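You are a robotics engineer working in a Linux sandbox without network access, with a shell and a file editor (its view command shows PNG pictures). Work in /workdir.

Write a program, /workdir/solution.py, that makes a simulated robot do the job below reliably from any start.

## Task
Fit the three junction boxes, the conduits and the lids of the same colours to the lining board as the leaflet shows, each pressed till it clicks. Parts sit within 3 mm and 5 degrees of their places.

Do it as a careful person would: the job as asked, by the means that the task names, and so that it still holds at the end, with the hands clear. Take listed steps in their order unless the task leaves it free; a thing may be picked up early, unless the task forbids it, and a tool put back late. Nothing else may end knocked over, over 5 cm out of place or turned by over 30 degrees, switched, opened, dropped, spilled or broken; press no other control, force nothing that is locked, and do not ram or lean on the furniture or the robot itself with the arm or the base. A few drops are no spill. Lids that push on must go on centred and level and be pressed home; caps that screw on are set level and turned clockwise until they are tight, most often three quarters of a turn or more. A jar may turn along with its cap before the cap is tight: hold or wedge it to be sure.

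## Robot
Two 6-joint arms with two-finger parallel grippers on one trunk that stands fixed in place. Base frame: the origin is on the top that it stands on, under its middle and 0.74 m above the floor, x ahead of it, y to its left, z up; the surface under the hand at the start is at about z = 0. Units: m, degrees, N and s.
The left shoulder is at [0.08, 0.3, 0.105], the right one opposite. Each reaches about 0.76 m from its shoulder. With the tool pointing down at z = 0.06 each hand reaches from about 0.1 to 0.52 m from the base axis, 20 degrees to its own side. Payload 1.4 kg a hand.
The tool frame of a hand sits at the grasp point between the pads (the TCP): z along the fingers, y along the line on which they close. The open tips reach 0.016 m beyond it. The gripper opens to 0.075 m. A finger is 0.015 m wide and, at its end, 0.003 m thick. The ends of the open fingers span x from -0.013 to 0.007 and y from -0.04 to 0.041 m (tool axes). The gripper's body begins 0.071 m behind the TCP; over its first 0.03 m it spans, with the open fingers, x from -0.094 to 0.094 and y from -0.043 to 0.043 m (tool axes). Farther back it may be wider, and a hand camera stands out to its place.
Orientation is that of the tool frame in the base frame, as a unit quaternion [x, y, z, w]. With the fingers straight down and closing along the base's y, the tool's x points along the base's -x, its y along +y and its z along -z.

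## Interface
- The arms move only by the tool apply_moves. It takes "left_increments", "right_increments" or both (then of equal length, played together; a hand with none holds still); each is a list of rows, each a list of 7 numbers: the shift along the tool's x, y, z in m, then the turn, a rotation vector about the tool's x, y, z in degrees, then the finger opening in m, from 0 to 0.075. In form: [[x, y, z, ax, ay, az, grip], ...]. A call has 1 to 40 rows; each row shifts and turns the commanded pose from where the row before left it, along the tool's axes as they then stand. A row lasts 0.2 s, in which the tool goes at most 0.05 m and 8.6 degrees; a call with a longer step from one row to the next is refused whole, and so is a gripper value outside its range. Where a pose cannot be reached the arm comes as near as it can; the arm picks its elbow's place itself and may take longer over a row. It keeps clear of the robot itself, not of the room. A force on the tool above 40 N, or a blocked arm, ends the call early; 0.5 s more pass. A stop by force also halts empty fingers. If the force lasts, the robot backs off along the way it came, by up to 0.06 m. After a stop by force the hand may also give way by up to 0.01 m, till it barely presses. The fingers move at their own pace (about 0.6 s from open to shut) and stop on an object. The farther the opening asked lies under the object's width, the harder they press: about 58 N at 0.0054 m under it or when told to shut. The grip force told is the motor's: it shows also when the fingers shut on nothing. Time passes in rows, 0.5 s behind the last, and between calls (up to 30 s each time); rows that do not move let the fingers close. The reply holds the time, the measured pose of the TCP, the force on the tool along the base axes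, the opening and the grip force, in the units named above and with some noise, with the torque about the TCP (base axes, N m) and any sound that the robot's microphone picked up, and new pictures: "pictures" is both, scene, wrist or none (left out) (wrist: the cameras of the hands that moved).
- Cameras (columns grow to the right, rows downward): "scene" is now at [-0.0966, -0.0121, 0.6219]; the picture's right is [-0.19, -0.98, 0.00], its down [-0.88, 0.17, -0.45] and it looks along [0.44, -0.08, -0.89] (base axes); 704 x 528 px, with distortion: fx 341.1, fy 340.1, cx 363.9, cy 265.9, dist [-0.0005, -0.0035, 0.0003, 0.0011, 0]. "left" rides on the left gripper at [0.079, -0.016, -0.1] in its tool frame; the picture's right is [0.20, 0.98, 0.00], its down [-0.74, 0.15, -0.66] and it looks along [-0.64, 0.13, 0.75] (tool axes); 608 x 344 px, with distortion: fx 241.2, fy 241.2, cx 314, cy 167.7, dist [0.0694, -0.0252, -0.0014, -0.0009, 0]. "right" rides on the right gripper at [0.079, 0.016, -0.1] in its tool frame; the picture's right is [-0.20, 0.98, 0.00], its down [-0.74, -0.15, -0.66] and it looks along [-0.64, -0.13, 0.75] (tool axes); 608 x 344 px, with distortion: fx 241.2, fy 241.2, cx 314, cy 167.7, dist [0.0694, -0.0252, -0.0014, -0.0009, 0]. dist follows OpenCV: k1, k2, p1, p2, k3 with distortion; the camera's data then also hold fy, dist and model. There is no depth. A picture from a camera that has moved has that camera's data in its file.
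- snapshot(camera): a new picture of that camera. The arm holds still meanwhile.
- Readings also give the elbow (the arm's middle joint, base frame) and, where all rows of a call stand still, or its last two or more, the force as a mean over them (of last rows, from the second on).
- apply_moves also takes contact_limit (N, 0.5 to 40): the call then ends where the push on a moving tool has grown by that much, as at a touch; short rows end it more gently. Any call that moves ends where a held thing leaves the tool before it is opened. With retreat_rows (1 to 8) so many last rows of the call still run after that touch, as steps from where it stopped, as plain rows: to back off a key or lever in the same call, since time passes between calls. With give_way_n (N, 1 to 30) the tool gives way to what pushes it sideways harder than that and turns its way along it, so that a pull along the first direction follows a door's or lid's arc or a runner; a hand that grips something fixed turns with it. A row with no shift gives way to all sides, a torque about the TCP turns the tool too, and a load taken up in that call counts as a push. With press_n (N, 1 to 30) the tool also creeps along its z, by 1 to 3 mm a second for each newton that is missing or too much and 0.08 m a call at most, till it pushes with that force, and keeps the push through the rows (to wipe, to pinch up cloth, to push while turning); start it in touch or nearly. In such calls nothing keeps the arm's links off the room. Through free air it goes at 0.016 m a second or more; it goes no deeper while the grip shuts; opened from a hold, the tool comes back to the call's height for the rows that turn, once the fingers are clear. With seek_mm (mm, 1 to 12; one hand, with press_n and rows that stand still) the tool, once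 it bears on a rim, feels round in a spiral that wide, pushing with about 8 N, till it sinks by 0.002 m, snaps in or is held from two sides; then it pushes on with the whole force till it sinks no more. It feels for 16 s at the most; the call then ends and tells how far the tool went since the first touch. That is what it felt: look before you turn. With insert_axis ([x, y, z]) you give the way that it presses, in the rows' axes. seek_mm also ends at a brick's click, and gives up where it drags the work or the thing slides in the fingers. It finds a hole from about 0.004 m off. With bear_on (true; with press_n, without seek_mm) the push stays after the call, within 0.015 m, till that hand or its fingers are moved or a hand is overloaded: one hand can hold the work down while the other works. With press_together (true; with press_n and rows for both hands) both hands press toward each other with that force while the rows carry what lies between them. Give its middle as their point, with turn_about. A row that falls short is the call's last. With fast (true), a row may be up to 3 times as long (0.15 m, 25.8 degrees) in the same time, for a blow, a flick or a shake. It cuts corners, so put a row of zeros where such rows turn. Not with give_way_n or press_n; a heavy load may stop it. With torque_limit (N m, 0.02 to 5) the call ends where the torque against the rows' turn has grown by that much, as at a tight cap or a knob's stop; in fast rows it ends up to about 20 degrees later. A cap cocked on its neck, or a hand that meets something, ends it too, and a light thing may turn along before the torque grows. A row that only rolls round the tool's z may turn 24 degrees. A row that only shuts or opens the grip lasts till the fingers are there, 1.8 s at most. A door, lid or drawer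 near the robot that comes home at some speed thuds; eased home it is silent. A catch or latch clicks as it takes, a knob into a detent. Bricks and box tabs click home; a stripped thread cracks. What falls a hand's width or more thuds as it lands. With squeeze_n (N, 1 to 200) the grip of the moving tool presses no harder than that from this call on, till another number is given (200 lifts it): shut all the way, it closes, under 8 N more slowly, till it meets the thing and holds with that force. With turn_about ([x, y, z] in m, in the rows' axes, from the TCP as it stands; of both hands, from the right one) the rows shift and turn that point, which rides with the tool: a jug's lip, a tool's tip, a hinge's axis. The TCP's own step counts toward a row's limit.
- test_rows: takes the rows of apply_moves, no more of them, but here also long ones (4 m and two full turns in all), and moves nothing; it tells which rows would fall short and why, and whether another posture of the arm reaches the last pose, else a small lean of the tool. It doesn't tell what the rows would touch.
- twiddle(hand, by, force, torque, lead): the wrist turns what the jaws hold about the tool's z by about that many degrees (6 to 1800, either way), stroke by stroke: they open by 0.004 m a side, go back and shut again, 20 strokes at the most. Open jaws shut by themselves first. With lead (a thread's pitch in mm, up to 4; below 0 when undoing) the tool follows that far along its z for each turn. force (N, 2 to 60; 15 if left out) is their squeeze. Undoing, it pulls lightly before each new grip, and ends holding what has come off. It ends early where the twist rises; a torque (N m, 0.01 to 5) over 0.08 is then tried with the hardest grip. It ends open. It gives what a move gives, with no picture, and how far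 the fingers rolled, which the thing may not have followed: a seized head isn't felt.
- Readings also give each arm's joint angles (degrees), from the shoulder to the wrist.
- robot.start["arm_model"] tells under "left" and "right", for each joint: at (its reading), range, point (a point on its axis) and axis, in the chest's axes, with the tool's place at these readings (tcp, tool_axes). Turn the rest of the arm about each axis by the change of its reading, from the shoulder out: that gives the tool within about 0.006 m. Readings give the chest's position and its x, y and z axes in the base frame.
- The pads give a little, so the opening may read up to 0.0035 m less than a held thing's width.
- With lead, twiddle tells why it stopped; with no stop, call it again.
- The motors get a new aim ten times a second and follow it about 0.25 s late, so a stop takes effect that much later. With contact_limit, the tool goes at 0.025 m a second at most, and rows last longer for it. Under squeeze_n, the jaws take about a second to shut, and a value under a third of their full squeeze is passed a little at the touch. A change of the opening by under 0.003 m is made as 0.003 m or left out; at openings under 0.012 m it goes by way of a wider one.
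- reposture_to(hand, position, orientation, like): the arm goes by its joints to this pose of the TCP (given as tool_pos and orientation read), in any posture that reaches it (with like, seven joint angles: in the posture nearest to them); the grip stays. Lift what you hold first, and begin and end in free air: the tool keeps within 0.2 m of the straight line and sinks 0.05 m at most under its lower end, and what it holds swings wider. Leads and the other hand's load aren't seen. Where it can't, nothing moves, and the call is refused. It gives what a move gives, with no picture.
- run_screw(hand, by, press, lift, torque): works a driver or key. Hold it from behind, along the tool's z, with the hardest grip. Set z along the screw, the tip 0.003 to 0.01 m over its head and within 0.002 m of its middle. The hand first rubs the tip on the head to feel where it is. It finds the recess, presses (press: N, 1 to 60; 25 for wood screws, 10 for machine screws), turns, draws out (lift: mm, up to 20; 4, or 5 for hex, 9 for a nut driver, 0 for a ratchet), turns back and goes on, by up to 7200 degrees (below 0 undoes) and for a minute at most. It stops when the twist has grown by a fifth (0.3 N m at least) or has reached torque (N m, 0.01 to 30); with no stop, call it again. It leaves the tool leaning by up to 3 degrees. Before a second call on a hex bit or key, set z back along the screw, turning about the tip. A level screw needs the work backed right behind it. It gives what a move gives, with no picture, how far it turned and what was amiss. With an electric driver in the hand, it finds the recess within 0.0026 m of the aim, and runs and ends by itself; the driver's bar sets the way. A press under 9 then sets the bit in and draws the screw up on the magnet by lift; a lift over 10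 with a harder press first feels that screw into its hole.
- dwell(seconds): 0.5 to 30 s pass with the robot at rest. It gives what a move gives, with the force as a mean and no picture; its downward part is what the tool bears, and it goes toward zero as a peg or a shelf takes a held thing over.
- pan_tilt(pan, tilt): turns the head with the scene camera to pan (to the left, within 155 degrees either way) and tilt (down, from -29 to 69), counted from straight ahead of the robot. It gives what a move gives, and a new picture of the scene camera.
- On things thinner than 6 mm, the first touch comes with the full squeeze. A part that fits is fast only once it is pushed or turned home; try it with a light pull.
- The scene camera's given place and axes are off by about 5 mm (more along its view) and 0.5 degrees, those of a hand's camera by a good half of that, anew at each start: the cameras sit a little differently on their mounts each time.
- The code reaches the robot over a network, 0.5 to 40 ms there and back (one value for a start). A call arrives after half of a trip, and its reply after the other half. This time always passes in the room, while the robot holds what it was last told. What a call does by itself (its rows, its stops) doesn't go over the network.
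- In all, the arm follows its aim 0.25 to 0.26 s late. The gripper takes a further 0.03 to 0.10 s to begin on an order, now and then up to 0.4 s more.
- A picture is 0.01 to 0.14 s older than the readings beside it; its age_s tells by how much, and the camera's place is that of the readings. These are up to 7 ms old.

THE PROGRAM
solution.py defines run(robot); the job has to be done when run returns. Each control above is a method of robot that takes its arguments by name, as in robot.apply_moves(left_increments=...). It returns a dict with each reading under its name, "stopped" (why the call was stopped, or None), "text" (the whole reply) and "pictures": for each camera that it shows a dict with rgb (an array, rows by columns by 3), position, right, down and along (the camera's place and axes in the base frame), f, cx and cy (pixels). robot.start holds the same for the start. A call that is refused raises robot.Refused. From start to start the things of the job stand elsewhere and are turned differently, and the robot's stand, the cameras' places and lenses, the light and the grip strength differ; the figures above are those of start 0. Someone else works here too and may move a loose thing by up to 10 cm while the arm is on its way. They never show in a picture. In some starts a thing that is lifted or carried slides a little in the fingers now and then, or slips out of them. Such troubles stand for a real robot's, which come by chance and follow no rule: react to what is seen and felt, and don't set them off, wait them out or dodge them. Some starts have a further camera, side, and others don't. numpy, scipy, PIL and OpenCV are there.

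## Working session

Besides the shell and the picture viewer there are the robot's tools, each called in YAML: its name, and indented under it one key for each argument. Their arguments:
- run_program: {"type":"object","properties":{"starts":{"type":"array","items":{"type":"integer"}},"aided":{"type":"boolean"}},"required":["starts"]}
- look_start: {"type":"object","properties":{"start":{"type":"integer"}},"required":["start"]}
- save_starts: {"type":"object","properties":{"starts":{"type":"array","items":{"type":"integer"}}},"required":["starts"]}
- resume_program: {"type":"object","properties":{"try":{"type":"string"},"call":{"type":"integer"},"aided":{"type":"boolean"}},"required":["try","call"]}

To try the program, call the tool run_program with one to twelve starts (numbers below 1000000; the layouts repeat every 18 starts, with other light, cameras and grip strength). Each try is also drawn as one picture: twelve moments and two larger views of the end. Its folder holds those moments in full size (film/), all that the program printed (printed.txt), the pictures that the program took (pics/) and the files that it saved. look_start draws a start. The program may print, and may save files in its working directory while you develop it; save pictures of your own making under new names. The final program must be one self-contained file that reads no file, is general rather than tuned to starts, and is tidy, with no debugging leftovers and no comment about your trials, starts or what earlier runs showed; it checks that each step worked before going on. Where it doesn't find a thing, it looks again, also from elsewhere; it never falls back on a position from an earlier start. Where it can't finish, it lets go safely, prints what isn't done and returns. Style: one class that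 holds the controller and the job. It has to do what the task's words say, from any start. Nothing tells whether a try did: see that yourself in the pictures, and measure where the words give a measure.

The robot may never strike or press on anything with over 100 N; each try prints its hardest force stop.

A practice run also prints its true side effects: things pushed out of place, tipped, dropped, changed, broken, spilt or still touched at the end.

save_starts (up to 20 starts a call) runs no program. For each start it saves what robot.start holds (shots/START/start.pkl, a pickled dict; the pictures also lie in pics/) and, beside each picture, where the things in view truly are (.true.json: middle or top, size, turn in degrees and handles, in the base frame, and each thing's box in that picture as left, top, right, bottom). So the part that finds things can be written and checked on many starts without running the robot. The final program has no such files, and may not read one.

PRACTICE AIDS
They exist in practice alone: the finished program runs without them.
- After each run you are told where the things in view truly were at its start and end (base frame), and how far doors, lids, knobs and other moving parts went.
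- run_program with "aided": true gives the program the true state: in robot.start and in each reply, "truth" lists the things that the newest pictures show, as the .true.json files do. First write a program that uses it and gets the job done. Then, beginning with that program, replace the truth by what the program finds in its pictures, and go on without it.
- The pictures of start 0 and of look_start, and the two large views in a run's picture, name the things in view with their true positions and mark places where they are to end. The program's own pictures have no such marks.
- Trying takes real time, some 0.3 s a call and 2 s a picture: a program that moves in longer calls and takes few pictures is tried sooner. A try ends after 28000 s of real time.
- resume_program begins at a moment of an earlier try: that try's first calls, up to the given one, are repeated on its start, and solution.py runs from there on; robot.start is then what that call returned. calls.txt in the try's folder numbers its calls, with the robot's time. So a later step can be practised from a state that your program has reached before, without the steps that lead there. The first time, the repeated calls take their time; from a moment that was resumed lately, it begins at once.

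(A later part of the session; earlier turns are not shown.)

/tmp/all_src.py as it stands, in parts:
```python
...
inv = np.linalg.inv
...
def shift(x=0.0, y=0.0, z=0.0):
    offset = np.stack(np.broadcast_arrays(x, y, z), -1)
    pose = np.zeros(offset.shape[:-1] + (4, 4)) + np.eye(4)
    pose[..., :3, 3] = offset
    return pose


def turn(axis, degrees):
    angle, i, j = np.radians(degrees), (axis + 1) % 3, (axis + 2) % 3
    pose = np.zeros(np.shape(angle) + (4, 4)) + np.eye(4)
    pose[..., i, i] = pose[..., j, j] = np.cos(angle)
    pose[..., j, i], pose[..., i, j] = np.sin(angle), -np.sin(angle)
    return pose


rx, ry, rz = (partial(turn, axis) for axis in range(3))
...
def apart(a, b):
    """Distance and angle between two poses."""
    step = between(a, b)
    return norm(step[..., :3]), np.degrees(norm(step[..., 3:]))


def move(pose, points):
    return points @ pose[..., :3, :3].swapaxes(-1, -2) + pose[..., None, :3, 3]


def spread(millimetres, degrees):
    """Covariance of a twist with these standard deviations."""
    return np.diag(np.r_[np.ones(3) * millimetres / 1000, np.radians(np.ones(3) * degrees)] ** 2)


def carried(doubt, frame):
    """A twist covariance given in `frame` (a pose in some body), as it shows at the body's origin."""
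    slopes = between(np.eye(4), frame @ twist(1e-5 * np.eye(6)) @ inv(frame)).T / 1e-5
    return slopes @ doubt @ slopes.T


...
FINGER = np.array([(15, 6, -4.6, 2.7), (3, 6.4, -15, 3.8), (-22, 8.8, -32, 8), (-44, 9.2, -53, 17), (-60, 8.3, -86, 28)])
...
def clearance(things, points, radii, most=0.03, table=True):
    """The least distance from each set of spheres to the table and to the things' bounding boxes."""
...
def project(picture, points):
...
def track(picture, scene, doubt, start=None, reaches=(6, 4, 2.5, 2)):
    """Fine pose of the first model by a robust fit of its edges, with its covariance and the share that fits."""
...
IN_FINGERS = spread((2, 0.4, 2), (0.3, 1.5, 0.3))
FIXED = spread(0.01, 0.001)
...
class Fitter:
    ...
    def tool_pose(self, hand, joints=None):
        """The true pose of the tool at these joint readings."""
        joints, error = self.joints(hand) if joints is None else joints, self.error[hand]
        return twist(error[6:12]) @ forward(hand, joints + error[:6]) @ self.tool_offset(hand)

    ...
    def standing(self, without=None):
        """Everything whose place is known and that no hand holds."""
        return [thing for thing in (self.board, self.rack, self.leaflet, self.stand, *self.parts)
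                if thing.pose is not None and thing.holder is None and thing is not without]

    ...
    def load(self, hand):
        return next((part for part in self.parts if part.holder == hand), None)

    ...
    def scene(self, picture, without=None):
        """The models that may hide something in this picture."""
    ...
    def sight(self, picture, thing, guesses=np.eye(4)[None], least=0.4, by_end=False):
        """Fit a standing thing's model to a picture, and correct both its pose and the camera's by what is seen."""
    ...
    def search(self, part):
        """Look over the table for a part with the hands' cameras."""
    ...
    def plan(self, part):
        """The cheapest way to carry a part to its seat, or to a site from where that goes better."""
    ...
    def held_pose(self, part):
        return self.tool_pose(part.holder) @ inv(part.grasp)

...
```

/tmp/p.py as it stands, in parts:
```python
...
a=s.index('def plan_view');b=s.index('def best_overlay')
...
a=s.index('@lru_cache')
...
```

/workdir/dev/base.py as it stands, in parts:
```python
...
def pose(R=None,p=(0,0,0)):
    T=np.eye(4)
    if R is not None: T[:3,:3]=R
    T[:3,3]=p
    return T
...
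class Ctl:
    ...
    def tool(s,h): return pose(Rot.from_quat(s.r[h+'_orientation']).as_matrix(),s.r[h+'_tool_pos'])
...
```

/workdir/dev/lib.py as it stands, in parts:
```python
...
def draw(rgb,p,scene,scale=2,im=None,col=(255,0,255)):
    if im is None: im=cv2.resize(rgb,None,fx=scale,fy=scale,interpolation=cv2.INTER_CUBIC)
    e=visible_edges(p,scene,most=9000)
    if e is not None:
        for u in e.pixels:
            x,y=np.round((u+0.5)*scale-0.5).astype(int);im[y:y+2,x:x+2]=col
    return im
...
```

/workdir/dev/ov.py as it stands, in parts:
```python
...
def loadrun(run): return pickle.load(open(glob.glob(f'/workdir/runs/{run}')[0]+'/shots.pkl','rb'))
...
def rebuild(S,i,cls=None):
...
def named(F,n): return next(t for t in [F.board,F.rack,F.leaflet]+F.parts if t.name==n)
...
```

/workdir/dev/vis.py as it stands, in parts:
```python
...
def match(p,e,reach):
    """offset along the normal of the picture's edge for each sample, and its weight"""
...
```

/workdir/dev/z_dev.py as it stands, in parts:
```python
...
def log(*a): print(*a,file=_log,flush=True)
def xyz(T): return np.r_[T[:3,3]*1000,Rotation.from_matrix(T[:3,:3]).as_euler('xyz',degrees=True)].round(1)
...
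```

View /workdir/view/a.png

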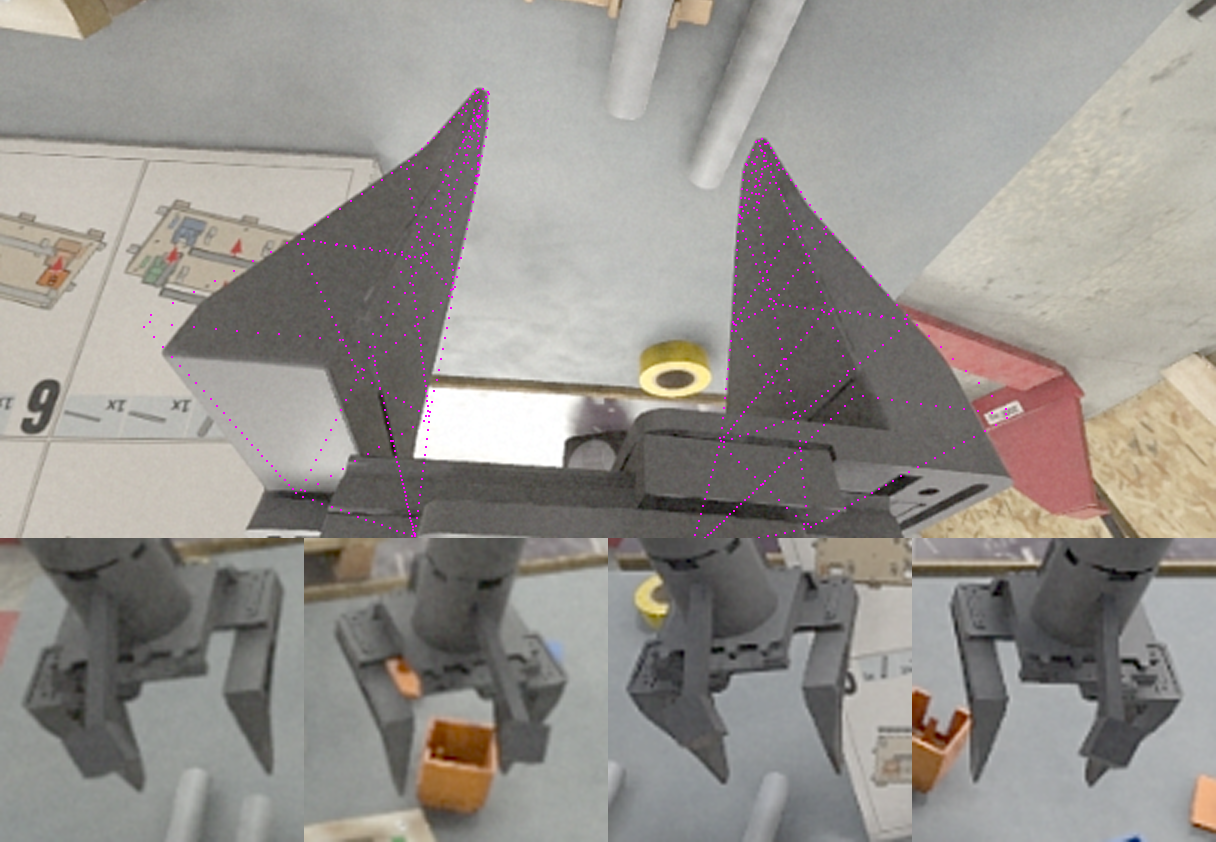

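```bash
cd /workdir/dev; cat > t51.py <<'E'
from ov import *
S=loadrun('027_start34')
F,p=rebuild(S,32);part=named(F,'green box');F.sight(p,part,part.guesses)
c=F.plan(part);tool=part.pose@c.turn@c.grasp
b=named(F,'blue box');print(xyz(b.pose),xyz(F.board.pose))
T=shift(z=0.013)@tool
pts=np.array([(-28,y,41) for y in range(-28,29,8)]+[(x,-28,41) for x in range(-28,29,14)])/1000
for hd in (0,90,180,270):
    P=move(inv(T)@b.pose@rz(hd),pts)*1000
    if P[:8,0].mean()>-75: print(P.round(0)[:8])
e=F.board.pose
pts=np.array([(-115,y,0) for y in range(-200,-80,15)])/1000
print((move(inv(T)@e,pts)*1000).round(0))
E
OMP_NUM_THREADS=1 python3 t51.py
```

```text
[250.9 -80.4  40.   -0.   -0.   -0.4] [321.8  49.2  40.   -0.   -0.   -0.4]
[[-45. -55. -29.]
 [-50. -49. -29.]
 [-56. -43. -28.]
 [-61. -37. -27.]
 [-66. -31. -26.]
 [-72. -25. -26.]
 [-77. -19. -25.]
 [-82. -14. -24.]]
[[-86. -93. -24.]
 [-80. -87. -24.]
 [-74. -82. -25.]
 [-68. -76. -26.]
 [-62. -71. -27.]
 [-56. -66. -28.]
 [-51. -60. -29.]
 [-45. -55. -29.]]
[[  1. -74.   6.]
 [ -9. -63.   7.]
 [-19. -52.   8.]
 [-29. -41.  10.]
 [-39. -30.  11.]
 [-49. -19.  13.]
 [-59.  -8.  14.]
 [-69.   3.  15.]]
```

```bash
cd /workdir; f(){ sed -n "$2" runs/027_start$1/log.txt | grep -v "sight board\|settle" | sed 's/  */ /g; s/(left hand): the force.*//' | cut -c1-150; echo; }; f 30 '138,168p'; f 32 '136,173p'; f 34 '285,316p'
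```

```text
 #154 glide True err [0.6 0.3 0.2] 0.26 F [-1.9, -2.2, -2.7]
 pic31 #155 sight green box True fit 0.81 0.67 0.53 0.66 371 moved [ 0.4 -0.1 0.5 0. -0.3 -0.4] cam [-0. 0. 0. 0. 0. 0.]
 CHECK green box t 356.2 real 572
 plan short conduit left final cost 0.0 q [ 14. 13. 110. 47. -1. -16.] -> [-47. 28. 82. 56. -0. 46.] 2.4s
 vantage [ -0. 2. -14. 22. 2. 0.]
 pic32 #161 sight short conduit True fit 0.79 109 moved [-5.9 0.2 0.5 0. 0.3 0. ] cam [-0. -0.1 0.1 0. -0. 0. ]
 plan short conduit left final cost 0.0 q [ 14. 12. 112. 47. -1. -17.] -> [-47. 28. 82. 57. -1. 46.] 2.4s
 pic33 #163 sight short conduit True fit 0.78 112 moved [0. 0.7 0.4 0. 0.3 0.1] cam [ 1. -2.2 -1.7 0.1 0. 0. ]
 #166 glide True err [ 0.4 -0.1 1.7] 0.13 F [-1.2, -0.6, 1.0]
 #166 reach True err [ 0.4 -0.1 1.7] F [-1.2, -0.6, 1.0]
 #167 fingers 0 0.0185 60.2
 #168 glide True err [-0.5 0.1 1.1] 0.11 F [-0.3, 0.7, -1.5]
 pic34 load True fit 0.67 72 in tool [ 0.1 0.1 -0. -0. -0.1 0. ]
 pic35 load True fit 0.81 75 in tool [ 2.6 0.2 0.1 -0. 0.2 -0. ]
 pic36 load True fit 0.96 75 in tool [ 3.1 0.2 0.1 -0. -0.1 0. ]
 #178 glide True err [-1.2 -0.4 -1.3] 0.05 F [1.5, -0.7, 0.5]
 #179 bear 3 True [-0.1 1.6 7.7 0. 0.2 -0.1] F [0.4, -0.9, -0.7]
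 #180 apply_moves {} STOP stopped in row 3 
 #180 bear 8 False CLICK [-0.1 1.1 1.2 0.2 0.5 0.1] F [0.3, -0.7, 0.2]
 #181 bear 1 True CLICK [-0.2 1.1 1. 0.2 0.3 0.1] F [1.6, -1.9, 3.5]
 #182 fingers 0.0318 0.0314 0.0
 #183 glide True err [-0. 0.7 -0.5] 0.57 F [-3.2, 2.4, -3.0]
 pic37 #184 sight short conduit True fit 0.85 98 moved [-0.4 -0. 0.7 -0. -0.1 0. ] cam [ 0. -0. 0. -0. -0. 0.]

 pic33 load True fit 0.56 0.55 0.55 0.57 0.56 0.59 0.26 0.35 0.35 376 in tool [ 1.4 0. 0.4 -0. 1.3 0. ]
 #150 glide True err [ 0.6 -0.3 -2.3] 0.16 F [6.7, 4.9, 0.9]
 #151 bear 3 True [-0. -0.3 3.3 -0.2 0.2 -0.4] F [-2.0, -1.9, -1.4]
 #152 bear 8 True [-1. 0.2 -1. -0.3 0.2 -0. ] F [0.3, 0.0, 8.2]
 #153 bear 12 True [-1.3 0.2 -1.5 -0.3 0.2 0.1] F [-0.3, -0.3, 9.3]
 #154 bear 16 True [-1.4 -0.4 -2.2 -0.4 0.4 -0.2] F [-1.3, -0.3, 13.1]
 #155 apply_moves {} {'heard': 'snap'}
 #155 bear 20 True CLICK [-2.1 -0.1 -3.4 -0.1 0.9 0.1] F [2.3, 1.4, 18.3]
 #156 bear 1 True CLICK [-0.3 0.7 -1.1 0.3 0.4 -0. ] F [1.9, 2.4, 1.3]
 #157 fingers 0.0661 0.0659 0.1
 #158 glide True err [1.4 1.1 1.5] 0.32 F [-3.0, -2.7, -2.5]
 pic34 #159 sight green box True fit 0.69 0.50 0.43 0.56 368 moved [ 0.5 -0. -0. 0.2 -0.1 -1.3] cam [-0. 0. -0. 0. 0. -0.]
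 CHECK green box t 354.5 real 575
 plan short conduit left final cost 0.1 q [ 13. -4. 132. 44. -1. -22.] -> [-47. 29. 81. 58. -1. 46.] 2.6s
 vantage [ -4. 14. -24. 29. 6. 4.]
 pic35 #165 sight short conduit True fit 0.81 84 moved [ 7.6 1.9 0.1 -0. -0. 5.2] cam [ 0.5 -0.2 0.5 0. -0. 0. ]
 plan short conduit left final cost 0.1 q [ 14. -5. 134. 44. -1. -18.] -> [-47. 29. 81. 58. -1. 46.] 2.8s
 pic36 #167 sight short conduit True fit 0.58 117 moved [-0. -1.5 0.2 -0. -0.1 2. ] cam [ 1.3 -4.3 -3.2 0.1 -0. 0. ]
 #169 glide True err [-1. -0.5 -1.5] 0.22 F [-0.9, 0.5, 1.2]
 #169 reach True err [-1. -0.5 -1.5] F [-0.9, 0.5, 1.2]
 #170 fingers 0 0.0187 57.6
 #171 glide True err [ 0.6 -0.8 0.6] 0.25 F [-0.1, 0.0, -3.1]
 pic37 load True fit 0.47 0.75 0.30 0.45 0.44 0.40 0.40 0.67 0.30 0.79 68 in tool [ 2.4 -0.1 -3.5 0. -7.5 -0.1]
 pic38 load True fit 0.69 72 in tool [ 0.7 0. -0.9 -0. -0.4 -0. ]
 #178 glide True err [-0.6 -0.3 0.3] 0.28 F [-0.8, 0.1, 0.9]
 #179 bear 3 True [ 0.9 0.9 9.7 0.2 -0.2 -0.2] F [-2.1, 0.7, -0.4]
 #180 apply_moves {} STOP stopped in row 2 
 #180 bear 8 False [ 1.1 0.3 3. 0.3 -0.1 -0.2] F [-0.2, -0.9, 0.1]
 #181 bear -4 True [ 0.2 -0.5 6.4 -0.3 -0.1 -0.2] F [0.2, 0.4, -1.6]
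SETBACK #181 short conduit it does not click home

 #317 apply_moves {} {'heard': 'snap'}
 #317 bear 8 True CLICK [ 1.1 2.1 -2.1 1.1 -0.3 0.1] F [1.0, 2.1, 3.3]
 #318 bear 1 True CLICK [ 2.4 0.6 -1.1 0.8 -0.6 0.2] F [-0.4, 0.7, 0.4]
 #319 fingers 0.0378 0.0375 0.0
 #320 glide True err [ 0.8 0.3 -0. ] 0.31 F [1.3, 0.3, -3.1]
 pic65 #321 sight medium conduit True fit 0.88 134 moved [-0.1 0.4 -0.2 0. 0.2 0.2] cam [-0. 0. -0. -0. -0. 0.]
 CHECK medium conduit t 734.3 real 1103
 plan long conduit left final cost 0.2 q [ 31. 34. 83. 60. -5. -85.] -> [-40. 22. 90. 53. 1. -54.] 1.8s
 vantage [ 4. -2. -6. 9. 20. -4.]
 pic66 #323 sight long conduit True fit 1.00 100 moved [ 9.4 3.1 -0. 0. -0. -0.7] cam [ 0.6 0.2 0.1 -0. 0. -0. ]
 plan long conduit left final cost 0.2 q [ 33. 33. 85. 59. -5. -87.] -> [-40. 21. 90. 53. 1. -54.] 1.9s
 pic67 #325 sight long conduit True fit 1.00 183 moved [ 0. -0.6 0.2 -0. 0.1 -0.1] cam [ 0.1 -0.9 1. 0. -0.1 -0.1]
 #329 glide True err [-0.3 1.1 2. ] 0.53 F [1.7, 1.5, 2.6]
 #329 reach True err [-0.3 1.1 2. ] F [1.7, 1.5, 2.6]
 #330 fingers 0 0.0185 58.8
 #331 glide True err [-0.3 -0.9 -1.3] 0.23 F [-0.7, 0.0, -2.6]
 pic68 load True fit 1.00 83 in tool [0. 0.1 0.4 0. 0.8 0.2]
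 pic69 load True fit 0.69 104 in tool [0. 0.2 0.1 0. 0.3 0.1]
 #337 glide True err [-0.5 0.7 0.8] 0.19 F [1.6, -1.1, 0.5]
 #338 bear 3 True [0.6 2.9 6.9 0.8 0.1 0. ] F [-0.8, 1.4, -0.1]
 #339 apply_moves {} STOP stopped in row 2 
 #339 bear 8 False CLICK [ 1.4 1.7 3.4 0.9 -0.3 0.1] F [0.8, -1.2, 1.0]
 #340 bear 1 True CLICK [ 1. 2. 3.1 0.9 -0.2 0. ] F [2.7, -1.2, 4.8]
 #341 fingers 0.038 0.0385 0.1
 #342 glide True err [ 0.1 0.8 -2.8] 0.65 F [0.5, 1.2, -1.7]
 pic70 #343 sight long conduit True fit 0.92 166 moved [-0. 0.1 0.2 -0. -0.4 0.2] cam [ 0. 0. 0. 0. -0. -0.]
```

```bash
cd /workdir/dev; cat > t53.py <<'E'
from ov import *
import re
old=hand_spheres
def hull_spheres(hand,gap,zb=-58,back=-92):
    t=np.linspace(0,1,16)[:,None]
    z=15+(zb-15)*t;b=-4.6+(back+4.6)*t;th=2.7+25.3*t;f=6+3*t
    pts=[]
    for u in np.linspace(0,1,7):
        for v in (0,0.5,1): pts.append(np.hstack([f+(b-f)*u,500*gap+th*v,z,0*z]))
    P=np.vstack(pts);P=np.vstack([P,P*(1,-1,1,1)])/1000
    o=old(hand,gap);return np.vstack([P,o[o[:,3]>0]])
for d in sorted(glob.glob('/workdir/runs/02[4-7]_start*')):
    run=os.path.basename(d);S=loadrun(run);L=open(d+'/log.txt').read().split('\n')
    pic=None;out=[]
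    for i,l in enumerate(L):
        m=re.match(r'\s*pic(\d+) load',l)
        if m: pic=int(m.group(1))
        if ' bear 3 ' in l:
            res='X'
            for k in L[i:i+14]:
                if ' bear ' not in k and 'apply_moves' not in k: break
                if 'CLICK' in k: res=k.split()[2]+'/%.0f'%eval(k.split('F ')[-1])[2];break
                if ' bear ' in k and int(k.split()[2])>3: res='X'+k.split()[2]
            F,p=rebuild(S,pic);h=p.camera;part=F.load(h)
            if part.kind=='lid': continue
            seat=F.seat(part);seat=seat@min(part.alike,key=lambda A:apart(seat@A,F.held_pose(part))[1])
            T=seat@part.grasp
            r=[]
            for fn in (old,hull_spheres):
                sp=fn(h,part.width-0.001);r.append(1000*clearance(F.standing(part),move(T,sp[:,:3]),sp[:,3]))
            out.append('%s %s [%.0f %.0f]'%(part.name[0]+part.kind[0],res,*r))
    print(run[4:],' | '.join(out))
E
OMP_NUM_THREADS=1 python3 t53.py
```

```text
start18 
start24 ob 20/19 [6 6] | bb 8/6 [7 7] | gb 20/20 [7 7] | sc 8/9 [9 4] | mc 8/8 [18 18] | lc X8 [12 12] | lc 8/8 [13 13]
start27 ob 20/17 [3 3] | bb 16/18 [3 3] | gb 25/22 [4 4] | sc 3/-4 [6 -1] | mc X8 [14 14] | mc X8 [15 15] | mc X8 [16 16] | mc X8 [16 16] | mc X8 [17 17] | mc X8 [18 18] | mc 8/9 [15 15] | lc 8/8 [19 19]
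start31 ob 20/18 [7 7] | bb X30 [5 5] | bb 25/22 [17 13] | gb 20/17 [3 3] | sc 8/8 [7 2] | mc 8/8 [16 16] | lc 8/7 [15 15]
start18 ob 25/22 [6 6] | bb 8/7 [3 3] | gb 8/8 [4 4] | sc 3/-3 [10 5] | mc 8/7 [15 15] | lc 8/8 [13 13]
start19 ob 25/19 [16 11] | bb 8/6 [5 5] | gb 25/21 [3 3] | sc 8/7 [9 6] | mc 8/8 [16 16] | lc 8/10 [12 12]
start23 ob 20/17 [6 6] | bb 25/21 [7 7] | gb 25/20 [5 5] | sc 8/6 [11 5] | mc 8/8 [14 14] | lc 20/17 [22 22]
start25 ob 20/18 [5 5]
start25 ob 20/17 [4 4] | bb 25/23 [5 5] | gb 20/17 [4 4] | sc 8/7 [10 11] | mc 16/14 [15 15] | lc 8/9 [16 16]
start26 ob 25/22 [4 4] | bb 25/22 [5 5] | gb 20/16 [5 5] | sc 8/10 [10 4] | mc 8/8 [16 16] | lc X35 [17 17] | lc 12/12 [14 14]
start28 ob 20/19 [4 4] | bb 20/17 [8 8] | gb 20/20 [5 5] | sc 8/8 [5 -2] | mc X8 [17 17] | mc 8/9 [17 17] | lc 8/8 [16 16]
start29 ob 25/22 [6 6] | bb 25/21 [7 7] | gb 25/20 [1 1] | sc 3/-4 [9 8] | mc 8/8 [16 16] | lc 8/8 [13 13]
start30 ob 25/21 [5 5] | bb 25/23 [4 4] | gb 20/20 [4 4] | sc 8/0 [9 5] | mc 8/7 [17 15] | lc 8/8 [16 16]
start32 ob 20/19 [4 4] | bb 25/22 [5 5] | gb 20/18 [5 5] | sc X8 [5 0] | sc X8 [3 0] | sc 8/8 [7 0] | mc 8/8 [16 16] | lc 8/10 [16 16]
start33 ob 20/17 [5 5] | bb 20/17 [4 4] | gb 20/18 [5 5] | sc 8/10 [13 8] | mc 12/11 [19 19] | lc 3/-2 [12 12]
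start34 ob X35 [6 6] | ob 35/30 [6 6] | bb 25/20 [5 5] | gb 16/13 [12 10] | sc 8/8 [12 7] | mc 8/3 [13 11] | lc 8/1 [16 16]
start35 ob 25/22 [4 4]
start38 ob 25/20 [6 6] | bb 30/22 [8 8] | gb 20/14 [8 8] | sc 8/9 [9 2] | mc 8/10 [15 15] | lc 12/13 [14 14]
```

```bash
cd /workdir; f(){ sed -n "$2" runs/027_start$1/log.txt | grep -v "settle" | sed 's/  */ /g; s/(left hand): the force.*//' | cut -c1-150; echo; }; f 34 '27,43p'; f 34 '77,112p'
```

```text
 #36 glide True err [-0.7 -0.1 3.7] 0.19 F [1.0, 2.2, 6.0]
 #37 fingers 0.074 0.074 0.0
 #38 glide True err [0.6 2. 0.2] 0.24 F [-0.1, 1.0, -1.8]
 plan orange box left final cost 0.0 q [-79. 12. 111. 49. -2. -11.] -> [-29. -7. 124. 55. 3. 29.] 0.1s
 pic9 fingers fit 0.79 121 [-6. -1.7 1.6 -0.1 -0.1 0.1]
 pic9 #44 sight board True fit 0.79 458 moved [-0. -0. -0. 0. -0. -0.] cam [ 4.6 -2. -9.8 1.9 1.6 -3. ]
 pic10 #46 sight board True fit 0.78 471 moved [ 0. -0. 0. -0. -0. 0.] cam [ 1.2 0.7 -1.3 0.5 0.2 0.5]
 pic11 #48 sight board True fit 0.80 391 moved [-0. 0. -0. -0. -0. 0.] cam [ 0.6 1.2 -0.4 0.2 -0.2 -0. ]
 vantage [ 0. -3. -17. 21. -0. -0.]
 pic12 #50 sight orange box True fit 0.87 0.70 0.71 0.66 356 moved [ 3. 1.6 0. 0. 0. -0.1] cam [-0.4 -1.6 0.7 0.1 -0.1 -0.1]
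 plan orange box left final cost 0.0 q [-80. 13. 109. 47. -1. -12.] -> [-31. -7. 124. 53. 5. 28.] 0.1s
 pic13 #52 sight orange box True fit 0.84 0.67 0.68 0.65 347 moved [-1. 0.1 -0. 0. 0. -0.1] cam [ 0.1 0.1 0.1 -0. -0. -0. ]
 #54 glide True err [-1.2 0.6 -1.7] 0.19 F [0.8, 0.0, 1.6]
 #54 reach True err [-1.2 0.6 -1.7] F [0.8, 0.0, 1.6]
 #55 fingers 0 0.055 59.0

 pic19 #93 sight orange lid True fit 0.86 133 moved [-0.2 -2.2 0. 0. 0. -0.5] cam [ 0.4 -0.1 -0. -0. -0. 0. ]
 pic19 #93 sight blue lid True fit 0.90 133 moved [ 0.7 -0.4 -0. 0. 0. -0.4] cam [ 0. 0. -0. 0. -0. 0.]
 pic19 #93 sight green lid True fit 0.91 139 moved [-1.7 -2.3 0. 0. -0. -0.4] cam [-0. -0.1 0. -0. 0. -0. ]
 plan orange box left final cost 0.0 q [-80. 11. 111. 47. -1. -12.] -> [-32. -7. 124. 53. 5. 28.] 0.1s
 vantage [ 0. -3. -17. 21. -0. -0.]
 pic21 #96 sight orange box True fit 0.89 0.74 0.72 0.69 358 moved [ 3. -0. 0. 0. 0. -0.] cam [ 0.2 -1. 0.2 0. -0.1 -0.1]
 plan orange box left final cost 0.0 q [-80. 12. 110. 47. -1. -12.] -> [-32. -7. 124. 54. 5. 28.] 0.1s
 pic22 #98 sight orange box True fit 0.84 0.66 0.70 0.65 347 moved [-0.4 0. -0. 0. 0. -0. ] cam [ 0.2 0. -0. 0. -0.1 -0.1]
 #100 glide True err [-0.9 0.3 -1.5] 0.14 F [0.5, -0.5, 1.9]
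 #100 reach True err [-0.9 0.3 -1.5] F [0.5, -0.5, 1.9]
 #101 fingers 0 0.055 58.8
 #102 glide True err [ 0.6 0.3 -0.1] 0.17 F [-0.4, 0.4, -3.1]
 pic23 load True fit 0.66 291 in tool [-0.6 0.1 2.5 0. 1.7 0. ]
 pic23 #104 sight board True fit 0.75 298 moved [-0. 0. -0. 0. -0. 0.] cam [-0.5 0.4 0.3 0. -0.2 0. ]
 pic24 load True fit 0.66 294 in tool [-0.4 0.1 2.5 0. 1.9 0. ]
 pic24 #107 sight board True fit 0.77 295 moved [-0. -0. 0. -0. -0. -0.] cam [ 0.1 0.2 0.1 0. 0.1 -0. ]
 #108 glide True err [-0.8 0.5 -0.8] 0.38 F [0.4, -0.3, 1.6]
 #109 bear 3 True [-1.4 0.2 6.4 0.3 -0. -0.3] F [-1.1, 0.7, -1.8]
 #110 bear 8 True [-1. 0.3 1.8 0.1 0.1 -0.2] F [1.2, -0.9, 10.5]
 #111 bear 12 True [-1.4 -0.1 1.5 0. 0.2 -0.4] F [0.4, -0.1, 11.2]
 #112 bear 16 True [-1.9 -0.3 1.1 -0.1 0.3 -0.2] F [-0.7, 1.4, 16.0]
 #113 bear 20 True [-2. -0.2 1. -0.2 0.5 -0.3] F [0.8, -0.8, 19.3]
 #114 bear 25 True [-4.3 0.3 -0.9 0. 0.9 -0.3] F [1.9, 0.0, 22.6]
 #115 bear 30 True [-5.1 0.9 -3.1 0.4 1.4 -0.3] F [2.0, -1.0, 25.8]
 #116 apply_moves {} {'heard': 'snap'}
 #116 bear 35 True CLICK [-4.6 0.8 -4.8 0.4 1.3 -0.3] F [0.0, -1.0, 29.8]
 #117 bear 1 True CLICK [-0.5 -0.5 1. -0.1 -0. -0.4] F [1.7, -0.7, -0.1]
 #118 fingers 0.0687 0.069 0.0
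 #119 glide True err [-0.1 0.3 1.1] 0.28 F [0.4, 0.3, -2.6]
 pic25 #120 sight board True fit 0.74 337 moved [-0. 0. 0. -0. -0. 0.] cam [-0.3 -0.1 0.2 0. 0. 0. ]
 pic25 #120 sight orange box True fit 0.89 0.75 0.73 0.69 341 moved [ 0.7 0.2 0.1 0. 0.1 -0. ] cam [-0. 0. -0. 0. 0. -0.]
 CHECK orange box t 271.8 real 440
 plan blue box right final cost 2.1 q [ 3. 44. 66. 41. 21. 38.] -> [ 62. -8. 126. 39. -28. -61.] 0.1s
 vantage [ -8. -1. -17. 14. 10. -75.]
```

```bash
cd /workdir/dev; cat > t54.py <<'E'
from ov import *
ims=[]
for run,i in (('027_start34',23),('027_start32',33)):
    S=loadrun(run);F,p=rebuild(S,i);h=p.camera;part=F.load(h);tool=F.fingers[h];others=F.scene(p,part)
    rgb=(255*(p.rgb/255)**0.6).astype(np.uint8)
    T=[n[1] for n in S[i]['notes'] if n[0]==part.name][0]
    for pose in (None,tool@inv(part.taken),T):
        im=cv2.resize(rgb,None,fx=3,fy=3,interpolation=cv2.INTER_CUBIC)
        if pose is not None:
            draw(rgb,p,[(part.model,pose)]+others,3,im,(0,255,255))
            f=track(p,[(part.model,pose)]+others,FIXED,None,(2,));print(run,f.fit,xyz(inv(tool)@pose@part.taken))
        c=(3*project(p,move(T,np.array([[0,0,0.02]])))[0]).astype(int)
        ims.append(im[max(c[1]-240,0):max(c[1]-240,0)+520,c[0]-260:c[0]+260])
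cv2.imwrite('/workdir/view/a.png',np.vstack([np.hstack(ims[:3]),np.hstack(ims[3:])])[...,::-1])
E
OMP_NUM_THREADS=1 python3 t54.py
```

```text
027_start34 0.36666666666666664 [ 0. -0. -0. -0.  0.  0.]
027_start34 0.6060606060606061 [-0.6  0.1  2.5  0.   1.7  0. ]
027_start32 0.2661290322580645 [0. 0. 0. 0. 0. 0.]
027_start32 0.5531914893617021 [ 1.4  0.   0.4 -0.   1.3  0. ]
```

View /workdir/view/a.png

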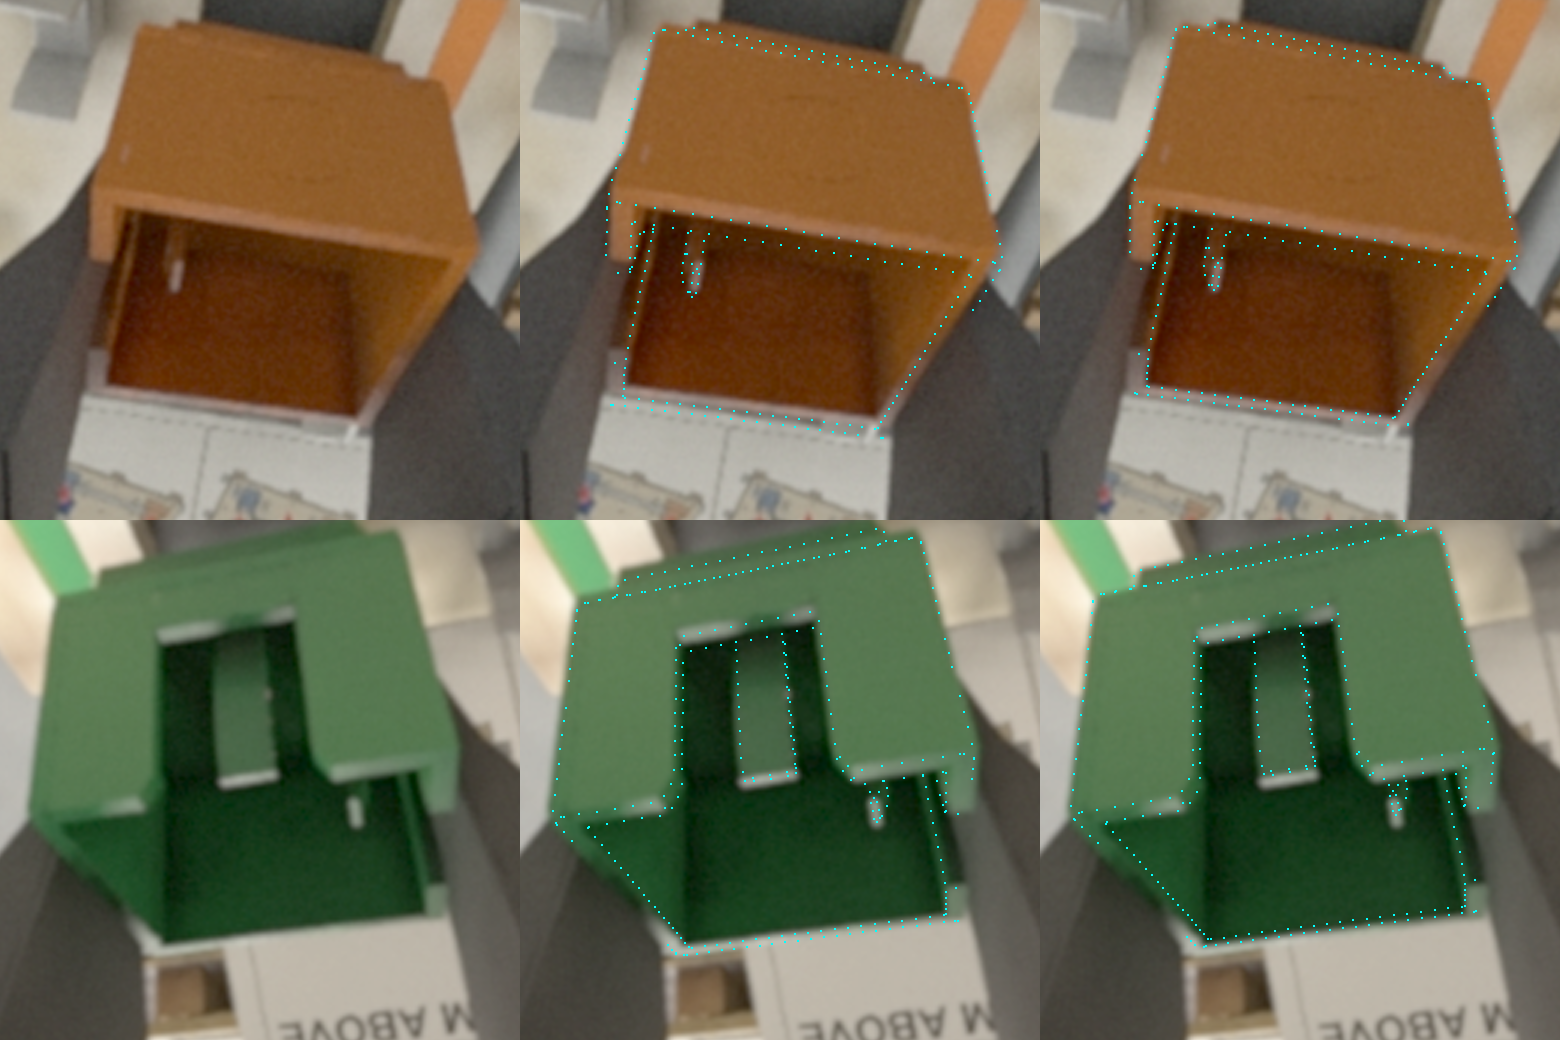

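```bash
cd /workdir/dev; cat > t55.py <<'E'
from ov import *
import re
kind=sys.argv[1]
for d in sorted(glob.glob('/workdir/runs/02[5-7]_start*')):
    run=os.path.basename(d);S=loadrun(run);L=open(d+'/log.txt').read().split('\n')
    if run.endswith('35'): continue
    pic=None;out=[]
    for i,l in enumerate(L):
        m=re.match(r'\s*pic(\d+) load',l)
        if m: pic=int(m.group(1))
        if ' bear 3 ' in l:
            res='X'
            for k in L[i:i+14]:
                if ' bear ' not in k and 'apply_moves' not in k: break
                if 'CLICK' in k: res=k.split()[2];break
            F,p=rebuild(S,pic);h=p.camera;part=F.load(h)
            if part.kind!=kind: continue
            tool=F.fingers[h];others=F.scene(p,part)
            T=[n[1] for n in S[pic]['notes'] if n[0]==part.name][0]
            doubt=carried(IN_FINGERS,part.taken)+spread(0,(0,0,part.spin))
            sc=[(part.model,tool@inv(part.taken))]+others
            f0=track(p,sc,doubt,T,(2,))
            fits=[track(p,sc,doubt,tool@shift(x,0,z)@inv(part.taken),(4,2.5,2)) for x in (-.003,-.0015,0,.0015,.003) for z in (-.003,0,.003)]
            f=max(fits,key=lambda f:f.fit)
            g=lambda f:'%.2f %s'%(f.fit,xyz(inv(tool)@f.pose@part.taken)[[0,2,4]])
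            if f.fit>f0.fit+0.02 or res in('X','30','35'): print(run[9:],pic,part.name,res,g(f0),'->',g(f))
E
OMP_NUM_THREADS=1 python3 t55.py box
```

```text
18 26 blue box 8 0.66 [0.  1.3 0.8] -> 0.74 [ 0.6 -0.   0.3]
19 23 green box 25 0.75 [-1.2 -0.1  0.3] -> 0.79 [-0.9 -0.2  0.5]
25 9 orange box 20 0.79 [0.5 0.5 0. ] -> 0.81 [0.6 0.5 0.1]
25 20 blue box 25 0.72 [ 0.3 -0.1 -0.3] -> 0.75 [ 0.6 -0.5 -0.3]
25 28 green box 20 0.65 [1.  1.4 0.2] -> 0.69 [1.  1.2 0.6]
26 16 orange box 25 0.73 [-1.2  1.1 -0.3] -> 0.78 [-1.   1.  -0.3]
28 20 blue box 20 0.65 [-0.4  0.7  0. ] -> 0.73 [-0.4  0.3 -0.1]
29 21 orange box 25 0.68 [-0.4  1.1  1.1] -> 0.82 [-0.3 -0.2  0.1]
29 29 blue box 25 0.64 [-3.   1.3  0.6] -> 0.72 [-2.6  0.3  0.2]
30 21 blue box 25 0.67 [ 0.9 -0.2 -0.6] -> 0.69 [ 0.9 -0.3 -0.5]
32 33 green box 20 0.55 [1.4 0.4 1.3] -> 0.58 [1.3 0.5 1.3]
33 9 orange box 20 0.67 [1.3 0.9 0.9] -> 0.73 [ 1.2 -0.3 -0.5]
33 24 green box 20 0.75 [-0.5  0.   0.3] -> 0.79 [-0.2 -0.2  0.5]
34 16 orange box X 0.66 [-0.5  3.6  3. ] -> 0.72 [-0.4  3.2 -1.1]
34 24 orange box 35 0.61 [-0.4  2.4  1.2] -> 0.73 [-0.4  3.  -0.8]
38 15 orange box 25 0.68 [1.  0.2 0.9] -> 0.70 [1.  0.2 0.8]
38 21 blue box 30 0.63 [-0.9  2.6  1.3] -> 0.64 [-1.   2.6  1.3]
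```

```bash
cd /workdir/dev; cat > t56.py <<'E'
from ov import *
import re
old=hand_spheres
def mk(hull_t,hull_b):
    def f(hand,gap,zb=-58,back=-92):
        z=np.linspace(15,-60,16)[:,None];t=np.minimum((15-z)/(15-zb),1)
        I=lambda k:np.interp(-z,-FINGER[:,0],FINGER[:,k])
        b=-4.6+(back+4.6)*t if hull_b else I(2);th=2.7+25.3*t if hull_t else I(3);fr=I(1)
        pts=[np.hstack([fr+(b-fr)*u,500*gap+th*v,z,0*z]) for u in np.linspace(0,1,7) for v in (0,0.5,1)]
        P=np.vstack(pts);P=np.vstack([P,P*(1,-1,1,1)])/1000
        o=old(hand,gap);return np.vstack([P,o[o[:,3]>0]])
    return f
for d in sorted(glob.glob('/workdir/runs/02[1-7]_start*')):
    run=os.path.basename(d)
    try: S=loadrun(run)
    except Exception: continue
    L=open(d+'/log.txt').read().split('\n')
    for i,l in enumerate(L):
        if re.search(r'#\d+ fingers 0 ',l):
            nxt=[re.match(r'\s*pic(\d+) load',k) for k in L[i:i+6]];nxt=[m for m in nxt if m]
            if not nxt: continue
            j=int(nxt[0].group(1));
            F,p=rebuild(S,j);h=p.camera;part=F.load(h);taken=part.taken
            F,p=rebuild(S,j-1);part=named(F,part.name);Ts=[n[1] for n in S[j-1]['notes'] if n[0]==part.name]
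            if not Ts: continue
            T=p.pose@Ts[0];gap=F.opening[h]
            A=min(part.alike,key=lambda A:apart(T@A@taken,F.tool_pose(h))[1]);T=T@A@taken
            r=[1000*clearance(F.standing(part),move(T,fn(h,gap)[:,:3]),fn(h,gap)[:,3],table=False) for fn in (old,mk(0,0),mk(0,1),mk(1,1))]
            g=[k for k in L[i-4:i] if ' glide ' in k][-1]
            if min(r)<1: print(run,part.name,'gap %.0f'%(gap*1000),np.round(r),re.sub(' +',' ',g))
E
OMP_NUM_THREADS=1 python3 t56.py
```

```text
021_start20 orange box gap 65 [ 8.  5. -1. -0.]  #28 glide True err [ 0.4 -0.2 6. ] 0.81 F [-2.2, -0.9, 8.7]
021_start20 blue box gap 74 [8. 8. 8. 1.]  #62 glide True err [ 1.5 -0.2 0.2] 0.06 F [1.8, -0.1, 1.9]
022_start18 short conduit gap 28 [ 9.  8. -1. -1.]  #210 glide True err [-0.2 -0.7 5.9] 0.52 F [0.3, 1.3, 5.5]
022_start21 short conduit gap 27 [ 3.  3.  3. -2.]  #139 glide True err [-0.3 0.3 -0.1] 0.39 F [-0.6, 1.4, 3.4]
022_start27 medium conduit gap 29 [12.  6.  1.  1.]  #205 glide True err [0.6 1. 1.5] 0.31 F [0.4, 0.6, 1.3]
024_start27 medium conduit gap 28 [ 5. -2. -1. -3.]  #151 glide True err [-2.1 0.1 -1.2] 0.38 F [0.4, -1.3, 1.7]
024_start27 medium conduit gap 29 [ 8.  1. -3. -3.]  #209 glide True err [0.9 0.9 0.7] 0.07 F [0.0, -0.1, 2.5]
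024_start27 medium conduit gap 29 [ 6. -0. -3. -4.]  #266 glide True err [1.4 0.4 0.8] 0.40 F [3.9, -0.6, 1.0]
026_start28 short conduit gap 27 [ 4.  4. -3. -5.]  #148 glide True err [-0.1 0.9 3.4] 0.07 F [-0.3, 2.1, 7.2]
027_start30 medium conduit gap 26 [3. 3. 3. 1.]  #191 glide True err [-0.6 0.1 1.8] 0.28 F [-1.0, -0.8, 0.5]
027_start34 green box gap 71 [11.  2. -0. -2.]  #252 glide True err [-0.4 -1.8 9.4] 1.06 F [-2.6, 0.9, 13.1]
027_start38 blue box gap 71 [7. 7. 7. 1.]  #77 glide True err [0. 0.4 1.1] 0.21 F [-0.2, 0.0, 2.4]
```

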